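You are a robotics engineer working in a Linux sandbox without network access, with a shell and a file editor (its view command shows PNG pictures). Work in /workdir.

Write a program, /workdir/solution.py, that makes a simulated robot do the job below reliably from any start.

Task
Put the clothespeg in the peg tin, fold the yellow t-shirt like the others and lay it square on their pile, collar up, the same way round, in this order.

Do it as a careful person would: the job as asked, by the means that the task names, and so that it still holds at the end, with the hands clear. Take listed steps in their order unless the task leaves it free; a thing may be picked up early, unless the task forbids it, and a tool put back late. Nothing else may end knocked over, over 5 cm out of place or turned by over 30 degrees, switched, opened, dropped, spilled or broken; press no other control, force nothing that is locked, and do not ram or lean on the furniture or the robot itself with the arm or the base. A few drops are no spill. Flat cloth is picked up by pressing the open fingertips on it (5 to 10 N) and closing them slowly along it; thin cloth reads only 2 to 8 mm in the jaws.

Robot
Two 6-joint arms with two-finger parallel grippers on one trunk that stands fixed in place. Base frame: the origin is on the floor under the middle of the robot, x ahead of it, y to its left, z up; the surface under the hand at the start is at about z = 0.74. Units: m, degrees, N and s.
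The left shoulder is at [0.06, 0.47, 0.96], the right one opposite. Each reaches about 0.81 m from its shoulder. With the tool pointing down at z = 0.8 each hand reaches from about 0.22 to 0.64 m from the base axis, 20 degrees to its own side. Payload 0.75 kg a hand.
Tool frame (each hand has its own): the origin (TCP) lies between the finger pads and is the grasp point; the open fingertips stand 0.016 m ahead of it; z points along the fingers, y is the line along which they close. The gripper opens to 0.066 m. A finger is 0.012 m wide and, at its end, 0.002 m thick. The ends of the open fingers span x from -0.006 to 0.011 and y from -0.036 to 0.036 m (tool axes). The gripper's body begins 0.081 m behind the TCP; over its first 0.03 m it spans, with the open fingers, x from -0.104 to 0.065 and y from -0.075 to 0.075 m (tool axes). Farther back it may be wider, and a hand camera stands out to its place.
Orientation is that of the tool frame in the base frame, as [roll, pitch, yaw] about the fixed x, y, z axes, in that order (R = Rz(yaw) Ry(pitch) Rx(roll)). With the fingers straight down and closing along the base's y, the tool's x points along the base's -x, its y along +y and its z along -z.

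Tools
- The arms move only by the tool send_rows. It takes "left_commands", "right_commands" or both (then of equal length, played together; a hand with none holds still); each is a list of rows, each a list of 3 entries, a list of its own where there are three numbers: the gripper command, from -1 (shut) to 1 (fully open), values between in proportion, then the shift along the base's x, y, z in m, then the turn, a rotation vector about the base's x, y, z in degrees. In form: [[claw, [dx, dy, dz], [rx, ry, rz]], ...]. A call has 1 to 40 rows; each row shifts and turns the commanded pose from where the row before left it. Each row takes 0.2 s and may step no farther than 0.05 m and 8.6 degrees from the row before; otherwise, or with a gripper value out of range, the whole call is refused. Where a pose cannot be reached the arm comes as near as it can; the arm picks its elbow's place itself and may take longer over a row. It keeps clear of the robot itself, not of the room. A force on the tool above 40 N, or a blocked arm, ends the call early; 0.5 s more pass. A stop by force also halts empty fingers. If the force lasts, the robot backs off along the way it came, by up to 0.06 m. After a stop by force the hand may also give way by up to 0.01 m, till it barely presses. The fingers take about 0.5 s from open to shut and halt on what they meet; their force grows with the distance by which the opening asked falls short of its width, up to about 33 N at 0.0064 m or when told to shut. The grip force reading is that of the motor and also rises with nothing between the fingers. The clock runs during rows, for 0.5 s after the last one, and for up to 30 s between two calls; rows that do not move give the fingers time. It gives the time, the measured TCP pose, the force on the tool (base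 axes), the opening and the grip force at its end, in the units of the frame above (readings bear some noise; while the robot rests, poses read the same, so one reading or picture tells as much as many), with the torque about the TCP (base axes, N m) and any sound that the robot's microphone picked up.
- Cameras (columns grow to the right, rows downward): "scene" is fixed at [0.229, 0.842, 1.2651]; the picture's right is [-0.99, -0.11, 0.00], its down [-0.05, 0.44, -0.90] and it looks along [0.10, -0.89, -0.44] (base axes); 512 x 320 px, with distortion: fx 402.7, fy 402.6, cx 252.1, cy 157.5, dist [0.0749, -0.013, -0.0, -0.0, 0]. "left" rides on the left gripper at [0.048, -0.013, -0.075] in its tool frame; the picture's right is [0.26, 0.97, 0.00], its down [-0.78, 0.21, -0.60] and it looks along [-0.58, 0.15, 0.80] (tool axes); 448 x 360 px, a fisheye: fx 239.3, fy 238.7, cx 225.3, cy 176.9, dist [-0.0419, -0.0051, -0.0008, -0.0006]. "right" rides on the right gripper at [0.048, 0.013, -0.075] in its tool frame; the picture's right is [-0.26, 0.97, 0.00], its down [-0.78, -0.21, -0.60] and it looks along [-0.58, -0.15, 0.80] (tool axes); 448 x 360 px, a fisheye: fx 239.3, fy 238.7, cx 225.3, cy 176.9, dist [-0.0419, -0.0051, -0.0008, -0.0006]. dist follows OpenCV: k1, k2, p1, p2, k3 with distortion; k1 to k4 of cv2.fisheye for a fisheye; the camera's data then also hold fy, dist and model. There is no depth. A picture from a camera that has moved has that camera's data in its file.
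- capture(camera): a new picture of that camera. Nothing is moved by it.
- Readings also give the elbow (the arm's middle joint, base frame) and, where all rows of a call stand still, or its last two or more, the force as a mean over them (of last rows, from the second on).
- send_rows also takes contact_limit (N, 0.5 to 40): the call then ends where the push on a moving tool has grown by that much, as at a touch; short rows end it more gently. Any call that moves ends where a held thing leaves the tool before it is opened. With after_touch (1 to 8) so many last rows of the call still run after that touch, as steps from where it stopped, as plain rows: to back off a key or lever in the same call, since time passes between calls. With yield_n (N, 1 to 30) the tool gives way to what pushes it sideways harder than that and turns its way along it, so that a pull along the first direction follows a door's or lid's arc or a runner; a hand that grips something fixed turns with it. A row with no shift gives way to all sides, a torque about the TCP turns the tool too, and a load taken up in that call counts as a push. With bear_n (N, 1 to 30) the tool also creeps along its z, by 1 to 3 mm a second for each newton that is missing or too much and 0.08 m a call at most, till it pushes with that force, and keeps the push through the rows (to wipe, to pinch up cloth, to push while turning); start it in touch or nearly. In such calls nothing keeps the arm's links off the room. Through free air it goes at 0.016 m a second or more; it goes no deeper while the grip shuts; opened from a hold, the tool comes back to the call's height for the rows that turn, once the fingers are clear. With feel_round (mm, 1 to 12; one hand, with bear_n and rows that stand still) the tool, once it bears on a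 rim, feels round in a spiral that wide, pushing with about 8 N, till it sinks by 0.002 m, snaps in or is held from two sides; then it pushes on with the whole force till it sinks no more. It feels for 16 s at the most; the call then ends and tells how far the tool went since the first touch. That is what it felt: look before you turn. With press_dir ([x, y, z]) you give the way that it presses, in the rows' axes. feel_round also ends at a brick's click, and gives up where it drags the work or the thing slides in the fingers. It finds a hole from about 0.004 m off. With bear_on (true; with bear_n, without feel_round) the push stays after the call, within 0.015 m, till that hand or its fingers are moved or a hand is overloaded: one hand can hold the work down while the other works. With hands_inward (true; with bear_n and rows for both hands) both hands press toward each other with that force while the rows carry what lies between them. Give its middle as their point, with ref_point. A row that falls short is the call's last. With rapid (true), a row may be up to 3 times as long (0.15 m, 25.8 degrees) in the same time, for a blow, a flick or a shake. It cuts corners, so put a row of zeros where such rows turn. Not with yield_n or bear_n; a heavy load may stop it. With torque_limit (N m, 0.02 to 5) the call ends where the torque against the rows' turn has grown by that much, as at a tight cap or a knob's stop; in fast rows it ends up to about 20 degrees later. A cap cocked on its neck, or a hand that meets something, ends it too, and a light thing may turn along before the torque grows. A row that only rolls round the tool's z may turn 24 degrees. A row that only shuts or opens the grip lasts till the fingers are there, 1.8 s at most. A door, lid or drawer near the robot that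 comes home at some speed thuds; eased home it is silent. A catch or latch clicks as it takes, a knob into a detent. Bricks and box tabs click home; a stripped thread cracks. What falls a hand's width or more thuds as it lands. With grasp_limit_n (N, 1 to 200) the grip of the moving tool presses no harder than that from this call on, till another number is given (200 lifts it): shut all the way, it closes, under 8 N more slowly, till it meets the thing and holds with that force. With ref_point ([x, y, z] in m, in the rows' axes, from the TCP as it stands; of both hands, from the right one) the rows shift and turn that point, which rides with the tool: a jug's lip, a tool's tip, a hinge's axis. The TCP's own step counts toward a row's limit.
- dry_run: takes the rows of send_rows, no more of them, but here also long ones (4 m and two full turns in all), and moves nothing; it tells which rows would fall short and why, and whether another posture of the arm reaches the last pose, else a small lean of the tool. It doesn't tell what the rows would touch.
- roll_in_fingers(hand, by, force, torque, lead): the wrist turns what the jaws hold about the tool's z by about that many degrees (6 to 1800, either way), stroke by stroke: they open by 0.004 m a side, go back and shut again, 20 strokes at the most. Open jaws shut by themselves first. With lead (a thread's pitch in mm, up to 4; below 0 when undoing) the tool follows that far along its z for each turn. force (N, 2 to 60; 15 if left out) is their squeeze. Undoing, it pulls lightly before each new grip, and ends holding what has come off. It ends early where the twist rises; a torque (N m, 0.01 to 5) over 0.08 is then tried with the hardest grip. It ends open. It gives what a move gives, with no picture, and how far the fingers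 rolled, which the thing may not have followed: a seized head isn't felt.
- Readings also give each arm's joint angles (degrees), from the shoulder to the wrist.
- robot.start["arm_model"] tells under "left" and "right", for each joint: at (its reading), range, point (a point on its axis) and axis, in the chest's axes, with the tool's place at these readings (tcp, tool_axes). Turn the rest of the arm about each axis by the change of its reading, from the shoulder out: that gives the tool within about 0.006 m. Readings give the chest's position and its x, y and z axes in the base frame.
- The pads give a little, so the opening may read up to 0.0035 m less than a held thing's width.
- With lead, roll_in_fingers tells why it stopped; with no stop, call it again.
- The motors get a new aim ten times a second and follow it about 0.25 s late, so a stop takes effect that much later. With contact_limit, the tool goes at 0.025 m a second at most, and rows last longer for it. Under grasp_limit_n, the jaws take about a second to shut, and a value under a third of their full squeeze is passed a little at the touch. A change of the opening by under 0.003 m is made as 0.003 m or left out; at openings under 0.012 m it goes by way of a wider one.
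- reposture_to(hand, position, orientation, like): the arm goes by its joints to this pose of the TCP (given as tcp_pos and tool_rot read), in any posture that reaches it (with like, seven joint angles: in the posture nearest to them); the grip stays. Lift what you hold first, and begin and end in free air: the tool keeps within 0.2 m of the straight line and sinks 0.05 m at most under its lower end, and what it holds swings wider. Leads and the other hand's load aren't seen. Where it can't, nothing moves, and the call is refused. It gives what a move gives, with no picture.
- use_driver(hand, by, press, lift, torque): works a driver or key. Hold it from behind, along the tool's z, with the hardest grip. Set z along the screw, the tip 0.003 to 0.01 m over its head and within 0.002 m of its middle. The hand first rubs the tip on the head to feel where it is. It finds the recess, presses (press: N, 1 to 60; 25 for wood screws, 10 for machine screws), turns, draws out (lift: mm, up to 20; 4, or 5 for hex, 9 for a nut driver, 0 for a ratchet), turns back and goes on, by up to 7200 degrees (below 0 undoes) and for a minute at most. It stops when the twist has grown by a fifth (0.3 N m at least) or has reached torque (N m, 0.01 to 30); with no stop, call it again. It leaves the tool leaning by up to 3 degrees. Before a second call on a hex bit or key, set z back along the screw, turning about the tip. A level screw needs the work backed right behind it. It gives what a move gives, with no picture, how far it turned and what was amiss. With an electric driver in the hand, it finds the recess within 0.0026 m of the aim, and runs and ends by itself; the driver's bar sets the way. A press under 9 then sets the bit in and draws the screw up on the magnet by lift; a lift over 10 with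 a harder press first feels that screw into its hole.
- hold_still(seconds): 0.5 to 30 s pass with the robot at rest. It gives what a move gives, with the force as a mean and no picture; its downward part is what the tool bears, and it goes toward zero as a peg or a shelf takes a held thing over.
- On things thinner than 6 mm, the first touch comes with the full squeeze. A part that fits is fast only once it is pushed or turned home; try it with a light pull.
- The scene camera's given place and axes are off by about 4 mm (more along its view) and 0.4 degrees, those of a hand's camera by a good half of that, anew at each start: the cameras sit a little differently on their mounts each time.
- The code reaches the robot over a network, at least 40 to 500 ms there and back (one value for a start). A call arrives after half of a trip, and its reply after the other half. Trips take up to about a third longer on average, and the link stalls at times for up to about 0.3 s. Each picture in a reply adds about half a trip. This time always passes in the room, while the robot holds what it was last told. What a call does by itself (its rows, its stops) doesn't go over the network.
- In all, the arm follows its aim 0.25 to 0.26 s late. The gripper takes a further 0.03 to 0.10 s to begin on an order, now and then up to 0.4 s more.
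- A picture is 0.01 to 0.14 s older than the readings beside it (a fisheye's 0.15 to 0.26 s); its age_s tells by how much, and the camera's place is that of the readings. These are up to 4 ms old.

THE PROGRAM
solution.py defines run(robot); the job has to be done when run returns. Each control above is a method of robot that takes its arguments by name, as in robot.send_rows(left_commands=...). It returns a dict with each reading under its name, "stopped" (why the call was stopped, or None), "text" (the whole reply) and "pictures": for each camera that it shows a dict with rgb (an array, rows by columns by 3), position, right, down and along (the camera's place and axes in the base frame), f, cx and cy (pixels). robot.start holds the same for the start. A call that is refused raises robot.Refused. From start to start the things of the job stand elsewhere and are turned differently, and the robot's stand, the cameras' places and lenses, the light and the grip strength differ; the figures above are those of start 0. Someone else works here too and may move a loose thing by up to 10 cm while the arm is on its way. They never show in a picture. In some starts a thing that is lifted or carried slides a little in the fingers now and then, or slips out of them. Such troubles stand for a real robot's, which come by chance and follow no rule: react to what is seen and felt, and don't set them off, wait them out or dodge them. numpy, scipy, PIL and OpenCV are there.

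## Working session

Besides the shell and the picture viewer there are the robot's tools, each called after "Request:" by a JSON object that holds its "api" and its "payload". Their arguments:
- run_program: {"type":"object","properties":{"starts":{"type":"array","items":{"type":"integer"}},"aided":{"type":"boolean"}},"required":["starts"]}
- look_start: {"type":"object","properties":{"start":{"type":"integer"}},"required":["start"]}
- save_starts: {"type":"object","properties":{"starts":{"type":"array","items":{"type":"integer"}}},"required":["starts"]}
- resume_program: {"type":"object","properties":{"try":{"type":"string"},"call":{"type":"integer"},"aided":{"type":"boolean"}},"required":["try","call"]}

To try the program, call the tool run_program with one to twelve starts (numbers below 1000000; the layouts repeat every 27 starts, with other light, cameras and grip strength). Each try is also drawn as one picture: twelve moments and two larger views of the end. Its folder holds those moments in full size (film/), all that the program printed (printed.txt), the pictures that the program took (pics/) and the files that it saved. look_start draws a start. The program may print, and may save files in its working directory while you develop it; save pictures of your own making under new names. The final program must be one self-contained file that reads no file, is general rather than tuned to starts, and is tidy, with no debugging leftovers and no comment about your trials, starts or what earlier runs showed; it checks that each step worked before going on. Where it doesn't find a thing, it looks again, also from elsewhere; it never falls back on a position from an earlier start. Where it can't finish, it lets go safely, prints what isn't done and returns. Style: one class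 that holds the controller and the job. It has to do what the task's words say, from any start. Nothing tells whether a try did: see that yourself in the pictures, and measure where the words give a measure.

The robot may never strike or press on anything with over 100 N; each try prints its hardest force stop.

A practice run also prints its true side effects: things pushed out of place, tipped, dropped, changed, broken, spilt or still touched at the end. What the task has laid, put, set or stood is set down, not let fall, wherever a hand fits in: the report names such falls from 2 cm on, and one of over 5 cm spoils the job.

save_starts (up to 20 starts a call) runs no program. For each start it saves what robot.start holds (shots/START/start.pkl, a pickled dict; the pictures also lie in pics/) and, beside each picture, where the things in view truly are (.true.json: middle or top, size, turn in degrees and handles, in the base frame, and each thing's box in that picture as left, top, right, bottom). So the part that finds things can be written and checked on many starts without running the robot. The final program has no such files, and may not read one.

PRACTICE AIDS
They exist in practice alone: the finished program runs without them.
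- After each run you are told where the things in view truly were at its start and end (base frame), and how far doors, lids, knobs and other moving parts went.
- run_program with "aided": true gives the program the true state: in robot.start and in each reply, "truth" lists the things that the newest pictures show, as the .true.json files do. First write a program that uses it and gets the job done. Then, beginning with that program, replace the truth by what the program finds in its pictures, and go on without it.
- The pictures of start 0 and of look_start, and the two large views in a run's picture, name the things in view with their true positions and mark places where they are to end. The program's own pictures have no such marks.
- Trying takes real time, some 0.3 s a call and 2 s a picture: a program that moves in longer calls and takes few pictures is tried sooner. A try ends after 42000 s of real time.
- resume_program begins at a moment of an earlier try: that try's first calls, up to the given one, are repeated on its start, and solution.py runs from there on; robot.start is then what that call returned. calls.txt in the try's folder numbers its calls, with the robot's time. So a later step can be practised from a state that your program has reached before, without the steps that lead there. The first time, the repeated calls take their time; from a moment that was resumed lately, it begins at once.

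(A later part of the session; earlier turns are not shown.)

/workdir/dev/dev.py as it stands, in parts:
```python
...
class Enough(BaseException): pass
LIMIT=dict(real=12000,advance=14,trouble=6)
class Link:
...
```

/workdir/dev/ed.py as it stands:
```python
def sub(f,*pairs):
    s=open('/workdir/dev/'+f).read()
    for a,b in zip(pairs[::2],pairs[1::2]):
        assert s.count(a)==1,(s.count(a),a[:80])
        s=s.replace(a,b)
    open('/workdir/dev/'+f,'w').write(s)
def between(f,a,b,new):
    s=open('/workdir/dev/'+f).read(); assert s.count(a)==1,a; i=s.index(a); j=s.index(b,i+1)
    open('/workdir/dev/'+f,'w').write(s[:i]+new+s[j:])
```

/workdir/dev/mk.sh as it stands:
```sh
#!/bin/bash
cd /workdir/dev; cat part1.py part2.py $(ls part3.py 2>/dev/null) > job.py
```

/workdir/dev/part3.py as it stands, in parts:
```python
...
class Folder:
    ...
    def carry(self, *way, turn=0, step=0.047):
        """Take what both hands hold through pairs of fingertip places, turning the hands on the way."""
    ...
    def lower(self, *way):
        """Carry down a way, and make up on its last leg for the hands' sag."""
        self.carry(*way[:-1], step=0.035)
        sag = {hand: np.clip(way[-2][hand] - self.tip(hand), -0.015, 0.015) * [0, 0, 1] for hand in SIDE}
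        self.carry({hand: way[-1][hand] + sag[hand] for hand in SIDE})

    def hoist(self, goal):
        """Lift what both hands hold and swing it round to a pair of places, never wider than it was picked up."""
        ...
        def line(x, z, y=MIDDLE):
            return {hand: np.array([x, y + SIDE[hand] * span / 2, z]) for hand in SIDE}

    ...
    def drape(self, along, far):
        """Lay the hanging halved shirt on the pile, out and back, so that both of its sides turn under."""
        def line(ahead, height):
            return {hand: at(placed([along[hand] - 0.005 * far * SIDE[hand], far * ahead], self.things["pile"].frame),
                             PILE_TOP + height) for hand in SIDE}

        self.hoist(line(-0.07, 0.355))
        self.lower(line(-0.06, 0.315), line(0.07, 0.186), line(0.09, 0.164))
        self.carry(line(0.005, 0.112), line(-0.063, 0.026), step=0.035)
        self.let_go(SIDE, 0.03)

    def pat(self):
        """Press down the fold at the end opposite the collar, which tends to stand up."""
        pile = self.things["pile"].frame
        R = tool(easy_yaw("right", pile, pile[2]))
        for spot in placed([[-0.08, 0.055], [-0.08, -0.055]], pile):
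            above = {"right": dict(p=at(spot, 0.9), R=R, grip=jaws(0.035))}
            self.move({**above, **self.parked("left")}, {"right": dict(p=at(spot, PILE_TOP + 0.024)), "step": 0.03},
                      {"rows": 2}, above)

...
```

```bash
cd /workdir/dev; python3 - <<'EOF'
from ed import *
sub('part3.py','''        self.hoist(line(-0.07, 0.355))
        self.lower(line(-0.06, 0.315), line(0.07, 0.186), line(0.09, 0.164))
        self.carry(line(0.005, 0.112), line(-0.063, 0.026), step=0.035)
''','''        self.hoist(line(-0.066, 0.355))
        self.lower(line(-0.056, 0.315), line(0.074, 0.186), line(0.094, 0.164))
        self.carry(line(0.009, 0.112), line(-0.059, 0.026), step=0.035)
''','[[-0.08, 0.055], [-0.08, -0.055]]','[[-0.09, 0.055], [-0.09, -0.055]]')
sub('dev.py','advance=14','advance=20')
EOF
./mk.sh
```

```text
(no output)
```

Request:
{"api": "run_program", "payload": {"starts": [32,34,36,37,39,43,44,45,56,65,84,89], "aided": true}}

```text
start 32: the program ran to its end; ended at 551 s after 362 calls; force stops 0; side effects: none; picture: runs/029_start32/film.png
truly, at the start (base frame, m): clothespeg middle [0.481, 0.144, 0.748], turned 171.0 degrees; wash tin top [0.685, -0.383, 0.744], turned -116.0 degrees; yellow t-shirt middle [0.404, 0.307, 0.777], its own corners (two of the hem, then the upper outer ends) [[0.389, 0.287, 0.745], [0.395, 0.339, 0.746], [0.366, 0.39, 0.745], [0.456, 0.262, 0.745]], the middle of its top edge [0.399, 0.333, 0.813], 18% lying open; washing tray middle [0.399, 0.315, 0.76], turned -89.0 degrees; folded green t-shirt middle [0.427, -0.371, 0.771], turned -83.0 degrees; folded blue t-shirt middle [0.44, -0.373, 0.75], turned -85.0 degrees
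truly, at the end (base frame, m): clothespeg middle [0.69, -0.387, 0.752], turned -118.0 degrees; wash tin top [0.685, -0.383, 0.744], turned -116.0 degrees; yellow t-shirt middle [0.423, -0.362, 0.794], its own corners (two of the hem, then the upper outer ends) [[0.507, -0.333, 0.783], [0.508, -0.385, 0.796], [0.454, -0.355, 0.782], [0.439, -0.389, 0.801]], the middle of its top edge [0.53, -0.361, 0.783], 27% lying open; folded green t-shirt middle [0.426, -0.364, 0.771], turned -85.0 degrees; folded blue t-shirt middle [0.432, -0.358, 0.75], turned -87.0 degrees; washing tray middle [0.395, 0.322, 0.76], turned -89.0 degrees
Done.

start 34: the program ran to its end; ended at 667 s after 427 calls; force stops 1, the hardest at 40 N; side effects: none; picture: runs/029_start34/film.png
truly, at the start (base frame, m): clothespeg middle [0.403, 0.127, 0.748], turned -141.0 degrees; wash tin top [0.638, -0.36, 0.744], turned -86.0 degrees; yellow t-shirt middle [0.464, 0.33, 0.777], its own corners (two of the hem, then the upper outer ends) [[0.444, 0.315, 0.745], [0.467, 0.362, 0.746], [0.456, 0.421, 0.745], [0.499, 0.271, 0.745]], the middle of its top edge [0.469, 0.356, 0.813], 18% lying open; washing tray middle [0.463, 0.339, 0.76], turned -108.0 degrees
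truly, at the end (base frame, m): clothespeg middle [0.644, -0.367, 0.752], turned -86.0 degrees; wash tin top [0.646, -0.367, 0.744], turned -88.0 degrees; yellow t-shirt middle [0.413, -0.437, 0.795], its own corners (two of the hem, then the upper outer ends) [[0.505, -0.402, 0.786], [0.476, -0.421, 0.784], [0.45, -0.416, 0.786], [0.454, -0.472, 0.798]], the middle of its top edge [0.524, -0.433, 0.783], 26% lying open; folded green t-shirt middle [0.421, -0.439, 0.771], turned -88.0 degrees; folded blue t-shirt middle [0.429, -0.436, 0.75], turned -88.0 degrees; washing tray middle [0.457, 0.341, 0.76], turned -108.0 degrees; peg tin middle [0.646, -0.367, 0.762], turned -88.0 degrees
Trouble: stopped in row 3 (right hand): the force on the tool passed its limit at 40 N (the readings are from after the stop); the commanded pose is now the measured one
Done.

start 36: the program ran to its end; ended at 491 s after 303 calls; force stops 0; side effects: none; picture: runs/029_start36/film.png
truly, at the start (base frame, m): clothespeg middle [0.319, -0.022, 0.748], turned -15.0 degrees; yellow t-shirt middle [0.435, 0.243, 0.777], its own corners (two of the hem, then the upper outer ends) [[0.428, 0.218, 0.745], [0.416, 0.269, 0.746], [0.37, 0.307, 0.745], [0.499, 0.22, 0.745]], the middle of its top edge [0.421, 0.266, 0.813], 18% lying open; washing tray middle [0.428, 0.248, 0.76], turned -67.0 degrees; folded green t-shirt middle [0.411, -0.455, 0.771], turned -86.0 degrees; folded blue t-shirt middle [0.425, -0.46, 0.75], turned -89.0 degrees
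truly, at the end (base frame, m): clothespeg middle [0.639, -0.468, 0.752], turned 67.0 degrees; wash tin top [0.641, -0.466, 0.744], turned -110.0 degrees; yellow t-shirt middle [0.398, -0.46, 0.795], its own corners (two of the hem, then the upper outer ends) [[0.496, -0.453, 0.783], [0.469, -0.473, 0.794], [0.417, -0.419, 0.783], [0.415, -0.484, 0.803]], the middle of its top edge [0.512, -0.468, 0.783], 27% lying open; folded green t-shirt middle [0.408, -0.461, 0.771], turned -92.0 degrees; folded blue t-shirt middle [0.414, -0.466, 0.75], turned -95.0 degrees; washing tray middle [0.426, 0.253, 0.76], turned -68.0 degrees; peg tin middle [0.641, -0.466, 0.762], turned -110.0 degrees
Peg: the grasp missed the peg
Done.

start 37: the program ran to its end; ended at 651 s after 414 calls; force stops 2, the hardest at 46 N; side effects: none; picture: runs/029_start37/film.png
truly, at the start (base frame, m): clothespeg middle [0.457, 0.04, 0.748], turned -100.0 degrees; wash tin top [0.733, -0.38, 0.744], turned -68.0 degrees; yellow t-shirt middle [0.439, 0.326, 0.777], its own corners (two of the hem, then the upper outer ends) [[0.422, 0.307, 0.745], [0.434, 0.358, 0.746], [0.409, 0.412, 0.745], [0.486, 0.276, 0.745]], the middle of its top edge [0.437, 0.352, 0.813], 18% lying open; washing tray middle [0.435, 0.334, 0.76], turned -94.0 degrees; folded green t-shirt middle [0.478, -0.308, 0.771], turned -58.0 degrees; folded blue t-shirt middle [0.49, -0.312, 0.75], turned -61.0 degrees
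truly, at the end (base frame, m): clothespeg middle [0.753, -0.372, 0.752], turned -66.0 degrees; yellow t-shirt middle [0.459, -0.309, 0.798], its own corners (two of the hem, then the upper outer ends) [[0.489, -0.185, 0.783], [0.538, -0.264, 0.783], [0.435, -0.28, 0.805], [0.502, -0.316, 0.782]], the middle of its top edge [0.546, -0.253, 0.798], 25% lying open; washing tray middle [0.429, 0.337, 0.76], turned -94.0 degrees; folded green t-shirt middle [0.459, -0.299, 0.771], turned -57.0 degrees; folded blue t-shirt middle [0.465, -0.299, 0.75], turned -57.0 degrees
Trouble: stopped in row 2 (right hand): the force on the tool passed its limit at 46 N (the readings are from after the stop); the commanded pose is now the measured one
Trouble: stopped in row 3 (right hand): the force on the tool passed its limit at 40 N (the readings are from after the stop); the commanded pose is now the measured one
Done.

start 39: the program ran to its end; ended at 534 s after 347 calls; force stops 0; side effects: none; picture: runs/029_start39/film.png
truly, at the start (base frame, m): clothespeg middle [0.294, 0.069, 0.748], turned 95.0 degrees; yellow t-shirt middle [0.418, 0.294, 0.777], its own corners (two of the hem, then the upper outer ends) [[0.403, 0.274, 0.745], [0.411, 0.325, 0.746], [0.384, 0.378, 0.745], [0.468, 0.247, 0.745]], the middle of its top edge [0.415, 0.32, 0.813], 18% lying open; washing tray middle [0.414, 0.302, 0.76], turned -91.0 degrees
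truly, at the end (base frame, m): clothespeg middle [0.624, -0.49, 0.752], turned 53.0 degrees; wash tin top [0.624, -0.492, 0.744], turned -127.0 degrees; yellow t-shirt middle [0.365, -0.462, 0.796], its own corners (two of the hem, then the upper outer ends) [[0.416, -0.387, 0.787], [0.425, -0.443, 0.791], [0.416, -0.429, 0.783], [0.38, -0.497, 0.8]], the middle of its top edge [0.467, -0.448, 0.79], 27% lying open; folded green t-shirt middle [0.368, -0.462, 0.771], turned -87.0 degrees; folded blue t-shirt middle [0.376, -0.462, 0.75], turned -90.0 degrees; washing tray middle [0.409, 0.307, 0.76], turned -91.0 degrees; peg tin middle [0.624, -0.492, 0.762], turned -127.0 degrees
Done.

start 43: the program ran to its end; ended at 542 s after 352 calls; force stops 0; side effects: none; picture: runs/029_start43/film.png
truly, at the start (base frame, m): clothespeg middle [0.345, 0.0, 0.748], turned 116.0 degrees; wash tin top [0.687, -0.381, 0.744], turned -107.0 degrees; yellow t-shirt middle [0.447, 0.271, 0.777], its own corners (two of the hem, then the upper outer ends) [[0.427, 0.255, 0.745], [0.447, 0.303, 0.746], [0.433, 0.361, 0.745], [0.485, 0.214, 0.745]], the middle of its top edge [0.449, 0.298, 0.813], 18% lying open; washing tray middle [0.445, 0.28, 0.76], turned -104.0 degrees; folded green t-shirt middle [0.408, -0.451, 0.771], turned -77.0 degrees; folded blue t-shirt middle [0.421, -0.45, 0.75], turned -80.0 degrees
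truly, at the end (base frame, m): clothespeg middle [0.694, -0.381, 0.752], turned 72.0 degrees; wash tin top [0.684, -0.381, 0.744], turned -107.0 degrees; yellow t-shirt middle [0.398, -0.448, 0.794], its own corners (two of the hem, then the upper outer ends) [[0.479, -0.408, 0.783], [0.456, -0.42, 0.786], [0.406, -0.4, 0.782], [0.419, -0.474, 0.793]], the middle of its top edge [0.507, -0.425, 0.783], 27% lying open; folded green t-shirt middle [0.407, -0.445, 0.771], turned -79.0 degrees; folded blue t-shirt middle [0.415, -0.434, 0.75], turned -79.0 degrees; washing tray middle [0.438, 0.283, 0.76], turned -103.0 degrees; peg tin middle [0.684, -0.381, 0.762], turned -107.0 degrees
Done.

start 44: the program crashed; ended at 703 s after 499 calls; force stops 0; side effects: wash pile tipped; wash pile on the floor; wash pile was pushed out of place; wash pile was pushed out of place; picture: runs/029_start44/film.png
truly, at the start (base frame, m): clothespeg middle [0.49, 0.195, 0.748], turned 61.0 degrees; wash tin top [0.648, -0.359, 0.744], turned -65.0 degrees; yellow t-shirt middle [0.441, 0.429, 0.777], its own corners (two of the hem, then the upper outer ends) [[0.428, 0.407, 0.745], [0.431, 0.459, 0.746], [0.397, 0.508, 0.745], [0.497, 0.388, 0.745]], the middle of its top edge [0.435, 0.454, 0.813], 18% lying open; folded green t-shirt middle [0.411, -0.273, 0.771], turned -91.0 degrees; washing tray middle [0.436, 0.436, 0.76], turned -84.0 degrees; folded blue t-shirt middle [0.421, -0.284, 0.75], turned -94.0 degrees
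truly, at the end (base frame, m): clothespeg middle [0.65, -0.361, 0.752], turned 115.0 degrees; wash tin top [0.648, -0.359, 0.744], turned -65.0 degrees; yellow t-shirt middle [0.457, 0.152, 0.768], its own corners (two of the hem, then the upper outer ends) [[0.426, 0.186, 0.767], [0.408, 0.202, 0.747], [0.465, 0.18, 0.741], [0.361, 0.196, 0.749]], the middle of its top edge [0.474, 0.205, 0.777], 20% lying open; folded blue t-shirt middle [0.295, -0.249, 0.724], turned 19.0 degrees; washing tray middle [0.434, 0.627, 0.76], turned -90.0 degrees
Shirt: stopped in row 1 (left hand): the held thing left the tool; the commanded pose is now the measured one
Shirt: a pose is out of reach
Shirt: a pose is out of reach
Trouble: a pose is out of reach
Shirt: the pile is not in sight
Shirt: the pile is not in sight
Shirt: the pile is not in sight
Shirt: the pile is not in sight
Traceback (most recent call last):
  File "/workdir/dev/job.py", line 1405, in fold_shirt
    if self.advance():
       ~~~~~~~~~~~~^^
  File "/workdir/dev/dev.py", line 71, in g
    r=f(s,*a,**k)
  File "/workdir/dev/job.py", line 1360, in advance
    self.find_bare_pile()
    ~~~~~~~~~~~~~~~~~~~^^
  File "/workdir/dev/job.py", line 1346, in find_bare_pile
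    self.find_pile(self.things["pile"].frame)
    ~~~~~~~~~~~~~~^^^^^^^^^^^^^^^^^^^^^^^^^^^
  File "/workdir/dev/dev.py", line 71, in g
    r=f(s,*a,**k)
  File "/workdir/dev/job.py", line 1062, in find_pile
    raise RuntimeError("the pile is not in sight")
RuntimeError: the pile is not in sight

During handling of the above exception, another exception occurred:

Traceback (most recent call last):
  File "solution.py", line 4, in run
    dev(robot).do_job()
    ~~~~~~~~~~~~~~~~~^^
  File "/workdir/dev/job.py", line 1435, in do_job
    while undone and self.attempt(steps[undone[0]]):
                     ~~~~~~~~~~~~^^^^^^^^^^^^^^^^^^
  File "/workdir/dev/job.py", line 1416, in attempt
    step(*arguments)
    ~~~~^^^^^^^^^^^^
  File "/workdir/dev/job.py", line 1409, in fold_shirt
    self.set_down()
    ~~~~~~~~~~~~~^^
  File "/workdir/dev/dev.py", line 67, in g
    if L.count.get('advance',0)>LIMIT['advance'] or L.count.get('set_down',0)>LIMIT['trouble']: raise SystemError('step limit')
                                                                                                ^^^^^^^^^^^^^^^^^^^^^^^^^^^^^^^
SystemError: step limit

start 45: the program ran to its end; ended at 800 s after 541 calls; force stops 2, the hardest at 40 N; side effects: none; picture: runs/029_start45/film.png
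truly, at the start (base frame, m): clothespeg middle [0.396, 0.183, 0.748], turned 160.0 degrees; wash tin top [0.676, -0.243, 0.744], turned -88.0 degrees; yellow t-shirt middle [0.407, 0.399, 0.777], its own corners (two of the hem, then the upper outer ends) [[0.394, 0.377, 0.745], [0.396, 0.429, 0.746], [0.362, 0.478, 0.745], [0.462, 0.359, 0.745]], the middle of its top edge [0.4, 0.424, 0.813], 18% lying open; washing tray middle [0.402, 0.406, 0.76], turned -84.0 degrees; folded green t-shirt middle [0.391, -0.338, 0.771], turned -104.0 degrees; folded blue t-shirt middle [0.399, -0.35, 0.75], turned -107.0 degrees
truly, at the end (base frame, m): clothespeg middle [0.697, -0.242, 0.752], turned -90.0 degrees; wash tin top [0.676, -0.243, 0.744], turned -88.0 degrees; yellow t-shirt middle [0.377, -0.338, 0.798], its own corners (two of the hem, then the upper outer ends) [[0.474, -0.32, 0.783], [0.442, -0.434, 0.794], [0.403, -0.318, 0.805], [0.414, -0.394, 0.783]], the middle of its top edge [0.487, -0.368, 0.783], 26% lying open; folded green t-shirt middle [0.375, -0.327, 0.771], turned -108.0 degrees; washing tray middle [0.399, 0.411, 0.76], turned -84.0 degrees; folded blue t-shirt middle [0.38, -0.33, 0.75], turned -109.0 degrees
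Peg: the grasp missed the peg
Shirt: stopped in row 4 (right hand): the force on the tool passed its limit at 40 N (the readings are from after the stop); the commanded pose is now the measured one
Trouble: stopped in row 3 (right hand): the force on the tool passed its limit at 40 N (the readings are from after the stop); the commanded pose is now the measured one
Done.

start 56: the program crashed; ended at 785 s after 444 calls; force stops 1, the hardest at 40 N; side effects: wash pile was pushed out of place; wash tee is still touched; picture: runs/029_start56/film.png
truly, at the start (base frame, m): clothespeg middle [0.415, 0.252, 0.748], turned -47.0 degrees; wash tin top [0.646, -0.209, 0.744], turned -59.0 degrees; yellow t-shirt middle [0.418, 0.508, 0.777], its own corners (two of the hem, then the upper outer ends) [[0.404, 0.486, 0.745], [0.407, 0.538, 0.746], [0.374, 0.588, 0.745], [0.472, 0.466, 0.745]], the middle of its top edge [0.411, 0.533, 0.813], 18% lying open; washing tray middle [0.413, 0.515, 0.76], turned -85.0 degrees; folded green t-shirt middle [0.38, -0.284, 0.771], turned -75.0 degrees; folded blue t-shirt middle [0.393, -0.283, 0.75], turned -77.0 degrees; peg tin middle [0.646, -0.209, 0.762], turned -59.0 degrees
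truly, at the end (base frame, m): clothespeg middle [0.648, -0.206, 0.752], turned -59.0 degrees; wash tin top [0.642, -0.21, 0.744], turned -59.0 degrees; yellow t-shirt middle [0.412, 0.064, 1.037], its own corners (two of the hem, then the upper outer ends) [[0.433, -0.034, 0.923], [0.415, 0.002, 1.061], [0.366, 0.047, 1.016], [0.413, 0.039, 0.839]], the middle of its top edge [0.471, -0.021, 1.072], 10% lying open; folded green t-shirt middle [0.396, -0.186, 0.771], turned -146.0 degrees; folded blue t-shirt middle [0.397, -0.193, 0.75], turned -148.0 degrees
Shirt: stopped in row 4 (right hand): the held thing left the tool; the commanded pose is now the measured one
Shirt: stopped in row 3 (right hand): the force on the tool passed its limit at 40 N (the readings are from after the stop); the commanded pose is now the measured one
Traceback (most recent call last):
  File "solution.py", line 4, in run
    dev(robot).do_job()
    ~~~~~~~~~~~~~~~~~^^
  File "/workdir/dev/job.py", line 1435, in do_job
    while undone and self.attempt(steps[undone[0]]):
                     ~~~~~~~~~~~~^^^^^^^^^^^^^^^^^^
  File "/workdir/dev/job.py", line 1416, in attempt
    step(*arguments)
    ~~~~^^^^^^^^^^^^
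  File "/workdir/dev/job.py", line 1405, in fold_shirt
    if self.advance():
       ~~~~~~~~~~~~^^
  File "/workdir/dev/dev.py", line 71, in g
    r=f(s,*a,**k)
  File "/workdir/dev/job.py", line 1375, in advance
    self.finish(angle)
    ~~~~~~~~~~~^^^^^^^
  File "/workdir/dev/dev.py", line 71, in g
    r=f(s,*a,**k)
  File "/workdir/dev/job.py", line 1325, in finish
    self.drape(self.take_halved(angle), -np.sign(angle))
    ~~~~~~~~~~^^^^^^^^^^^^^^^^^^^^^^^^^^^^^^^^^^^^^^^^^^
  File "/workdir/dev/dev.py", line 71, in g
    r=f(s,*a,**k)
  File "/workdir/dev/job.py", line 1285, in drape
    self.hoist(line(-0.066, 0.355))
    ~~~~~~~~~~^^^^^^^^^^^^^^^^^^^^^
  File "/workdir/dev/dev.py", line 71, in g
    r=f(s,*a,**k)
  File "/workdir/dev/job.py", line 808, in hoist
    self.carry(*way, turn=turn)
    ~~~~~~~~~~^^^^^^^^^^^^^^^^^
  File "/workdir/dev/job.py", line 789, in carry
    self.move(*legs)
    ~~~~~~~~~^^^^^^^
  File "/workdir/dev/job.py", line 716, in move
    self.state = self.robot.send_rows(**{hand + "_commands": rows[hand][first:first + 40] for hand in hands})
                 ~~~~~~~~~~~~~~~~~~~~^^^^^^^^^^^^^^^^^^^^^^^^^^^^^^^^^^^^^^^^^^^^^^^^^^^^^^^^^^^^^^^^^^^^^^^^
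  File "/workdir/dev/dev.py", line 17, in send_rows
    if time.time()-s.t0>LIMIT['real']: raise SystemError('time limit')
                                       ^^^^^^^^^^^^^^^^^^^^^^^^^^^^^^^
SystemError: time limit

start 65: the program ran to its end; ended at 797 s after 511 calls; force stops 0; side effects: none; picture: runs/029_start65/film.png
truly, at the start (base frame, m): clothespeg middle [0.442, 0.042, 0.748], turned 144.0 degrees; yellow t-shirt middle [0.547, 0.285, 0.777], its own corners (two of the hem, then the upper outer ends) [[0.536, 0.262, 0.745], [0.534, 0.315, 0.746], [0.496, 0.361, 0.745], [0.606, 0.25, 0.745]], the middle of its top edge [0.539, 0.31, 0.813], 18% lying open; washing tray middle [0.542, 0.292, 0.76], turned -79.0 degrees
truly, at the end (base frame, m): clothespeg middle [0.724, -0.428, 0.752], turned -100.0 degrees; yellow t-shirt middle [0.459, -0.498, 0.796], its own corners (two of the hem, then the upper outer ends) [[0.57, -0.451, 0.783], [0.508, -0.522, 0.801], [0.5, -0.46, 0.792], [0.479, -0.529, 0.783]], the middle of its top edge [0.566, -0.493, 0.79], 27% lying open; folded green t-shirt middle [0.469, -0.495, 0.771], turned -92.0 degrees; folded blue t-shirt middle [0.477, -0.5, 0.75], turned -94.0 degrees; washing tray middle [0.544, 0.299, 0.76], turned -79.0 degrees
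Done.

start 84: the program ran to its end; ended at 893 s after 594 calls; force stops 0; side effects: none; picture: runs/029_start84/film.png
truly, at the start (base frame, m): clothespeg middle [0.438, 0.059, 0.748], turned 22.0 degrees; wash tin top [0.711, -0.341, 0.744], turned -73.0 degrees; yellow t-shirt middle [0.555, 0.271, 0.777], its own corners (two of the hem, then the upper outer ends) [[0.538, 0.251, 0.745], [0.549, 0.302, 0.746], [0.524, 0.356, 0.745], [0.603, 0.222, 0.745]], the middle of its top edge [0.552, 0.297, 0.813], 18% lying open; washing tray middle [0.551, 0.279, 0.76], turned -93.0 degrees
truly, at the end (base frame, m): clothespeg middle [0.721, -0.338, 0.752], turned -70.0 degrees; wash tin top [0.704, -0.343, 0.744], turned -72.0 degrees; yellow t-shirt middle [0.476, -0.479, 0.796], its own corners (two of the hem, then the upper outer ends) [[0.549, -0.426, 0.789], [0.521, -0.47, 0.799], [0.517, -0.457, 0.783], [0.502, -0.472, 0.794]], the middle of its top edge [0.576, -0.498, 0.784], 28% lying open; folded green t-shirt middle [0.488, -0.483, 0.771], turned -95.0 degrees; folded blue t-shirt middle [0.494, -0.488, 0.75], turned -97.0 degrees; washing tray middle [0.547, 0.279, 0.76], turned -93.0 degrees
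Peg: the grasp missed the peg
Shirt: the shirt is not neat: its edges are off the pile's
Done.

start 89: the program crashed; ended at 920 s after 527 calls; force stops 1, the hardest at 51 N; side effects: wash pile was pushed out of place; picture: runs/029_start89/film.png
truly, at the start (base frame, m): clothespeg middle [0.511, 0.195, 0.748], turned -59.0 degrees; yellow t-shirt middle [0.579, 0.42, 0.777], its own corners (two of the hem, then the upper outer ends) [[0.57, 0.396, 0.745], [0.563, 0.448, 0.746], [0.522, 0.49, 0.745], [0.641, 0.389, 0.745]], the middle of its top edge [0.568, 0.444, 0.813], 18% lying open; folded green t-shirt middle [0.512, -0.324, 0.771], turned -91.0 degrees; washing tray middle [0.573, 0.426, 0.76], turned -74.0 degrees; folded blue t-shirt middle [0.523, -0.333, 0.75], turned -94.0 degrees
truly, at the end (base frame, m): clothespeg middle [0.763, -0.294, 0.752], turned -69.0 degrees; wash tin top [0.738, -0.307, 0.744], turned -68.0 degrees; yellow t-shirt middle [0.519, -0.273, 0.796], its own corners (two of the hem, then the upper outer ends) [[0.507, -0.198, 0.789], [0.498, -0.213, 0.79], [0.494, -0.265, 0.783], [0.524, -0.251, 0.79]], the middle of its top edge [0.494, -0.17, 0.783], 25% lying open; folded green t-shirt middle [0.521, -0.271, 0.771], turned 21.0 degrees; folded blue t-shirt middle [0.52, -0.266, 0.75], turned 20.0 degrees; peg tin middle [0.738, -0.307, 0.762], turned -68.0 degrees; washing tray middle [0.571, 0.628, 0.76], turned -91.0 degrees
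4, in <module>
  File "solution.py", line 4, in run
    dev(robot).do_job()
    ~~~~~~~~~~~~~~~~~^^
  File "/workdir/dev/job.py", line 1435, in do_job
    while undone and self.attempt(steps[undone[0]]):
                     ~~~~~~~~~~~~^^^^^^^^^^^^^^^^^^
  File "/workdir/dev/job.py", line 1416, in attempt
    step(*arguments)
    ~~~~^^^^^^^^^^^^
  File "/workdir/dev/job.py", line 1405, in fold_shirt
    if self.advance():
       ~~~~~~~~~~~~^^
  File "/workdir/dev/dev.py", line 71, in g
    r=f(s,*a,**k)
  File "/workdir/dev/job.py", line 1375, in advance
    self.finish(angle)
    ~~~~~~~~~~~^^^^^^^
  File "/workdir/dev/dev.py", line 71, in g
    r=f(s,*a,**k)
  File "/workdir/dev/job.py", line 1329, in finish
    self.return_pile()
    ~~~~~~~~~~~~~~~~^^
  File "/workdir/dev/dev.py", line 71, in g
    r=f(s,*a,**k)
  File "/workdir/dev/job.py", line 1121, in return_pile
    self.move_pile(lambda f: np.hypot(length(f[..., :2] - home[:2]) / 0.023, wrap(f[..., 2] - home[2]) / 14), shirt)
    ~~~~~~~~~~~~~~^^^^^^^^^^^^^^^^^^^^^^^^^^^^^^^^^^^^^^^^^^^^^^^^^^^^^^^^^^^^^^^^^^^^^^^^^^^^^^^^^^^^^^^^^^^^^^^^^^
  File "/workdir/dev/job.py", line 1116, in move_pile
    self.find_pile(push.frame)
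    ~~~~~~~~~~~~~~^^^^^^^^^^^^
  File "/workdir/dev/dev.py", line 71, in g
    r=f(s,*a,**k)
  File "/workdir/dev/job.py", line 1056, in find_pile
    pics += self.look_at("right", place, "left")
            ~~~~~~~~~~~~^^^^^^^^^^^^^^^^^^^^^^^^
  File "/workdir/dev/job.py", line 873, in look_at
    pics += self.view({hand: dict(p=at(xy[:2] - toward(yaw) * back, 1.06), R=tool(yaw))}, *idle)
            ~~~~~~~~~^^^^^^^^^^^^^^^^^^^^^^^^^^^^^^^^^^^^^^^^^^^^^^^^^^^^^^^^^^^^^^^^^^^^^^^^^^^
  File "/workdir/dev/job.py", line 851, in view
    self.move({**{hand: dict(pose, grip=OPEN) for hand, pose in poses.items()}, **self.parked(*idle)}, {})
    ~~~~~~~~~^^^^^^^^^^^^^^^^^^^^^^^^^^^^^^^^^^^^^^^^^^^^^^^^^^^^^^^^^^^^^^^^^^^^^^^^^^^^^^^^^^^^^^^^^^^^^
  File "/workdir/dev/job.py", line 716, in move
    self.state = self.robot.send_rows(**{hand + "_commands": rows[hand][first:first + 40] for hand in hands})
                 ~~~~~~~~~~~~~~~~~~~~^^^^^^^^^^^^^^^^^^^^^^^^^^^^^^^^^^^^^^^^^^^^^^^^^^^^^^^^^^^^^^^^^^^^^^^^
  File "/workdir/dev/dev.py", line 17, in send_rows
    if time.time()-s.t0>LIMIT['real']: raise SystemError('time limit')
                                       ^^^^^^^^^^^^^^^^^^^^^^^^^^^^^^^
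SystemError: time limit
```

```bash
cd /workdir/dev; python3 steps.py $(cd ../runs; ls -d 029*)
```

```text
== 029_start32
regain regain grasp_peg grasp_peg make_room 
#68 t=104 lift_heap open_out t t spread 
#107 t=166 ov0.87 noSh spread 
#124 t=191 ov0.64 take_end open_out t spread 
#151 t=232 ov0.88 noSh spread 
#168 t=256 ov0.62 take_end open_out t spread 
#195 t=298 ov0.93 lay_flat 
#209 t=324 ov0.93 open=T halve0.006 fetch_pile ppptake_halved drape verify ppppverify 
end #362 t=551
== 029_start34
regain regain grasp_peg grasp_peg make_room 
#68 t=112 lift_heap open_out t t spread 
#107 t=176 ov0.93 noSh spread 
#124 t=202 ov0.90 noSh take_end open_out t spread 
#149 t=242 ov0.93 noSh spread 
#167 t=269 ov0.90 lay_flat 
#181 t=295 ov0.88 noSh spread 
#199 t=321 ov0.94 lay_flat 
#213 t=346 ov0.89 open=T halve0.006 fetch_pile pppptake_halved drape verify pppp[#351 push stopped in row 3 (right hand): the force o] regain pppppverify 
end #427 t=666
== 029_start36
regain regain grasp_peg [#28 grasp_peg the grasp missed the peg] grasp_peg make_room 
#75 t=124 lift_heap open_out t t spread 
#114 t=190 ov0.93 lay_flat 
#128 t=218 ov0.90 open=T halve0.006 fetch_pile pppptake_halved drape verify ppppverify 
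end #303 t=490
== 029_start37
regain regain grasp_peg grasp_peg make_room 
#68 t=110 lift_heap open_out t t spread 
#106 t=175 ov0.58 take_end open_out t spread 
#131 t=217 ov0.95 noSh spread 
#149 t=243 ov0.68 take_end open_out t spread 
#175 t=286 ov0.94 lay_flat 
#189 t=311 ov0.94 open=T halve0.014 fetch_pile pppptake_halved drape verify pppp[#320 push stopped in row 2 (right hand): the force o] regain pp[#342 push stopped in row 3 (right hand): the force o] regain ppppverify 
end #414 t=651
== 029_start39
regain regain grasp_peg make_room 
#50 t=83 lift_heap open_out t t spread 
#87 t=147 ov0.88 lay_flat 
#101 t=172 ov0.84 noSh noHold take_end open_out t spread 
#128 t=214 ov0.89 lay_flat 
#142 t=240 ov0.93 open=T halve0.006 fetch_pile ppppptake_halved drape verify ppppppverify 
end #347 t=534
== 029_start43
regain regain grasp_peg make_room 
#50 t=81 lift_heap open_out t t spread 
#88 t=140 ov0.90 noSh noHold take_end open_out t spread 
#113 t=181 ov0.92 noSh spread 
#131 t=206 ov0.88 lay_flat 
#145 t=231 ov0.83 noSh spread 
#163 t=258 ov0.93 lay_flat 
#177 t=282 ov0.92 open=T halve0.006 fetch_pile pppptake_halved drape verify pppppverify 
end #352 t=542
== 029_start44
regain regain grasp_peg grasp_peg make_room 
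#68 t=107 lift_heap open_out t t spread 
#107 t=165 ov0.66 take_end open_out t spread [#132 tauten stopped in row 1 (left hand): the held thi] lay_aside 
#136 t=210 regain regain ov0.30 take_end open_out t t spread 
#174 t=268 ov0.86 noSh noHold take_end open_out t spread 
#200 t=308 ov0.94 noSh noHold take_end open_out t spread 
#227 t=348 ov0.91 noSh noHold take_end open_out t spread 
#252 t=389 ov0.87 noSh spread 
#265 t=410 ov0.83 noSh take_end open_out t spread 
#292 t=454 ov0.92 lay_flat 
#306 t=477 ov0.86 open=T halve0.006 fetch_pile ppppptake_halved [#401 hoist a pose is out of reach] lay_aside 
#405 t=620 regain [#417 find_pile a pose is out of reach] 
#418 t=632 regain [#438 find_pile the pile is not in sight] 
#440 t=653 [#458 find_pile the pile is not in sight] 
#460 t=670 [#478 find_pile the pile is not in sight] 
#480 t=688 [#498 find_pile the pile is not in sight] 
end #498 t=703
== 029_start45
regain regain grasp_peg [#28 grasp_peg the grasp missed the peg] grasp_peg grasp_peg make_room 
#93 t=139 lift_heap open_out t t spread 
#132 t=203 ov0.65 take_end open_out t spread 
#158 t=243 ov0.86 noSh noHold take_end open_out t spread 
#185 t=283 ov0.86 noSh spread 
#203 t=308 ov0.62 take_end [#213 pinch stopped in row 4 (right hand): the force o] 
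#214 t=321 regain ov0.49 take_end open_out t spread 
#243 t=364 ov0.76 lay_flat 
#257 t=389 ov0.67 take_end open_out t spread 
#283 t=428 ov0.92 noSh spread 
#301 t=452 ov0.94 lay_flat 
#315 t=477 ov0.92 open=T halve0.014 fetch_pile ppppppppptake_halved drape verify pppp[#517 push stopped in row 3 (right hand): the force o] regain verify 
end #541 t=800
== 029_start56
regain regain grasp_peg grasp_peg make_room 
#68 t=116 lift_heap open_out t t spread 
#107 t=184 ov0.76 noSh noHold take_end open_out t spread 
#133 t=230 ov0.95 noSh noHold take_end open_out t spread [#158 spread stopped in row 4 (right hand): the held th] lay_aside 
#162 t=286 regain regain ov0.32 take_end open_out t [#185 pinch stopped in row 3 (right hand): the force o] lay_aside 
#189 t=335 regain ov0.36 take_end open_out t spread 
#217 t=383 ov0.91 noHold noHold take_end open_out t spread 
#243 t=433 ov0.94 noHold noHold take_end open_out t spread 
#268 t=478 ov0.87 noSh noHold take_end open_out t spread 
#293 t=521 ov0.95 noSh noHold take_end open_out t spread 
#319 t=567 ov0.92 noSh noHold take_end open_out t spread 
#345 t=614 ov0.90 lay_flat 
#359 t=642 ov0.91 open=T halve0.014 fetch_pile pppptake_halved drape 
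end #444 t=784
== 029_start65
regain regain grasp_peg grasp_peg make_room 
#68 t=113 lift_heap open_out t t spread 
#105 t=175 ov0.91 noSh spread 
#122 t=201 ov0.87 noSh take_end open_out t spread 
#149 t=242 ov0.94 noSh spread 
#167 t=268 ov0.55 take_end open_out t spread 
#194 t=312 ov0.66 take_end open_out t spread 
#220 t=354 ov0.90 noSh spread 
#238 t=379 ov0.63 take_end open_out t spread 
#265 t=422 ov0.57 take_end open_out t spread 
#291 t=462 ov0.90 noSh spread 
#309 t=488 ov0.90 lay_flat 
#323 t=514 ov0.92 open=T halve0.014 fetch_pile ppppptake_halved drape verify ppppppverify 
end #511 t=797
== 029_start84
regain regain grasp_peg grasp_peg [#46 grasp_peg the grasp missed the peg] grasp_peg make_room 
#93 t=134 lift_heap open_out t t spread 
#131 t=194 ov0.92 lay_flat 
#145 t=218 ov0.88 open=T halve0.006 fetch_pile pppptake_halved drape verify [#237 verify the shirt is not neat: its edges are off t] 
#239 t=372 lift_heap lay_aside 
#254 t=392 pppppov0.32 take_end open_out t t spread 
#358 t=540 ov0.94 lay_flat 
#372 t=564 ov0.92 open=T halve0.006 fetch_pile pppptake_halved drape verify ppppverify pppppp
end #594 t=893
== 029_start89
regain regain grasp_peg grasp_peg make_room 
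#68 t=121 lift_heap open_out t t spread 
#106 t=189 ov0.93 lay_flat 
#120 t=217 ov0.81 noSh noHold take_end open_out t spread 
#146 t=265 ov0.87 lay_flat 
#160 t=292 ov0.75 noSh noHold take_end open_out t spread 
#185 t=336 ov0.89 noSh spread 
#203 t=366 ov0.93 noHold take_end open_out t spread 
#228 t=410 ov0.92 noSh spread 
#245 t=440 ov0.80 lay_flat 
#259 t=466 ov0.66 take_end open_out t spread 
#286 t=511 ov0.93 lay_flat 
#300 t=538 ov0.87 open=T halve0.006 fetch_pile ppp[#354 push stopped in row 2 (right hand): the force o] regain pppptake_halved drape verify ppppppppp
end #526 t=919
```

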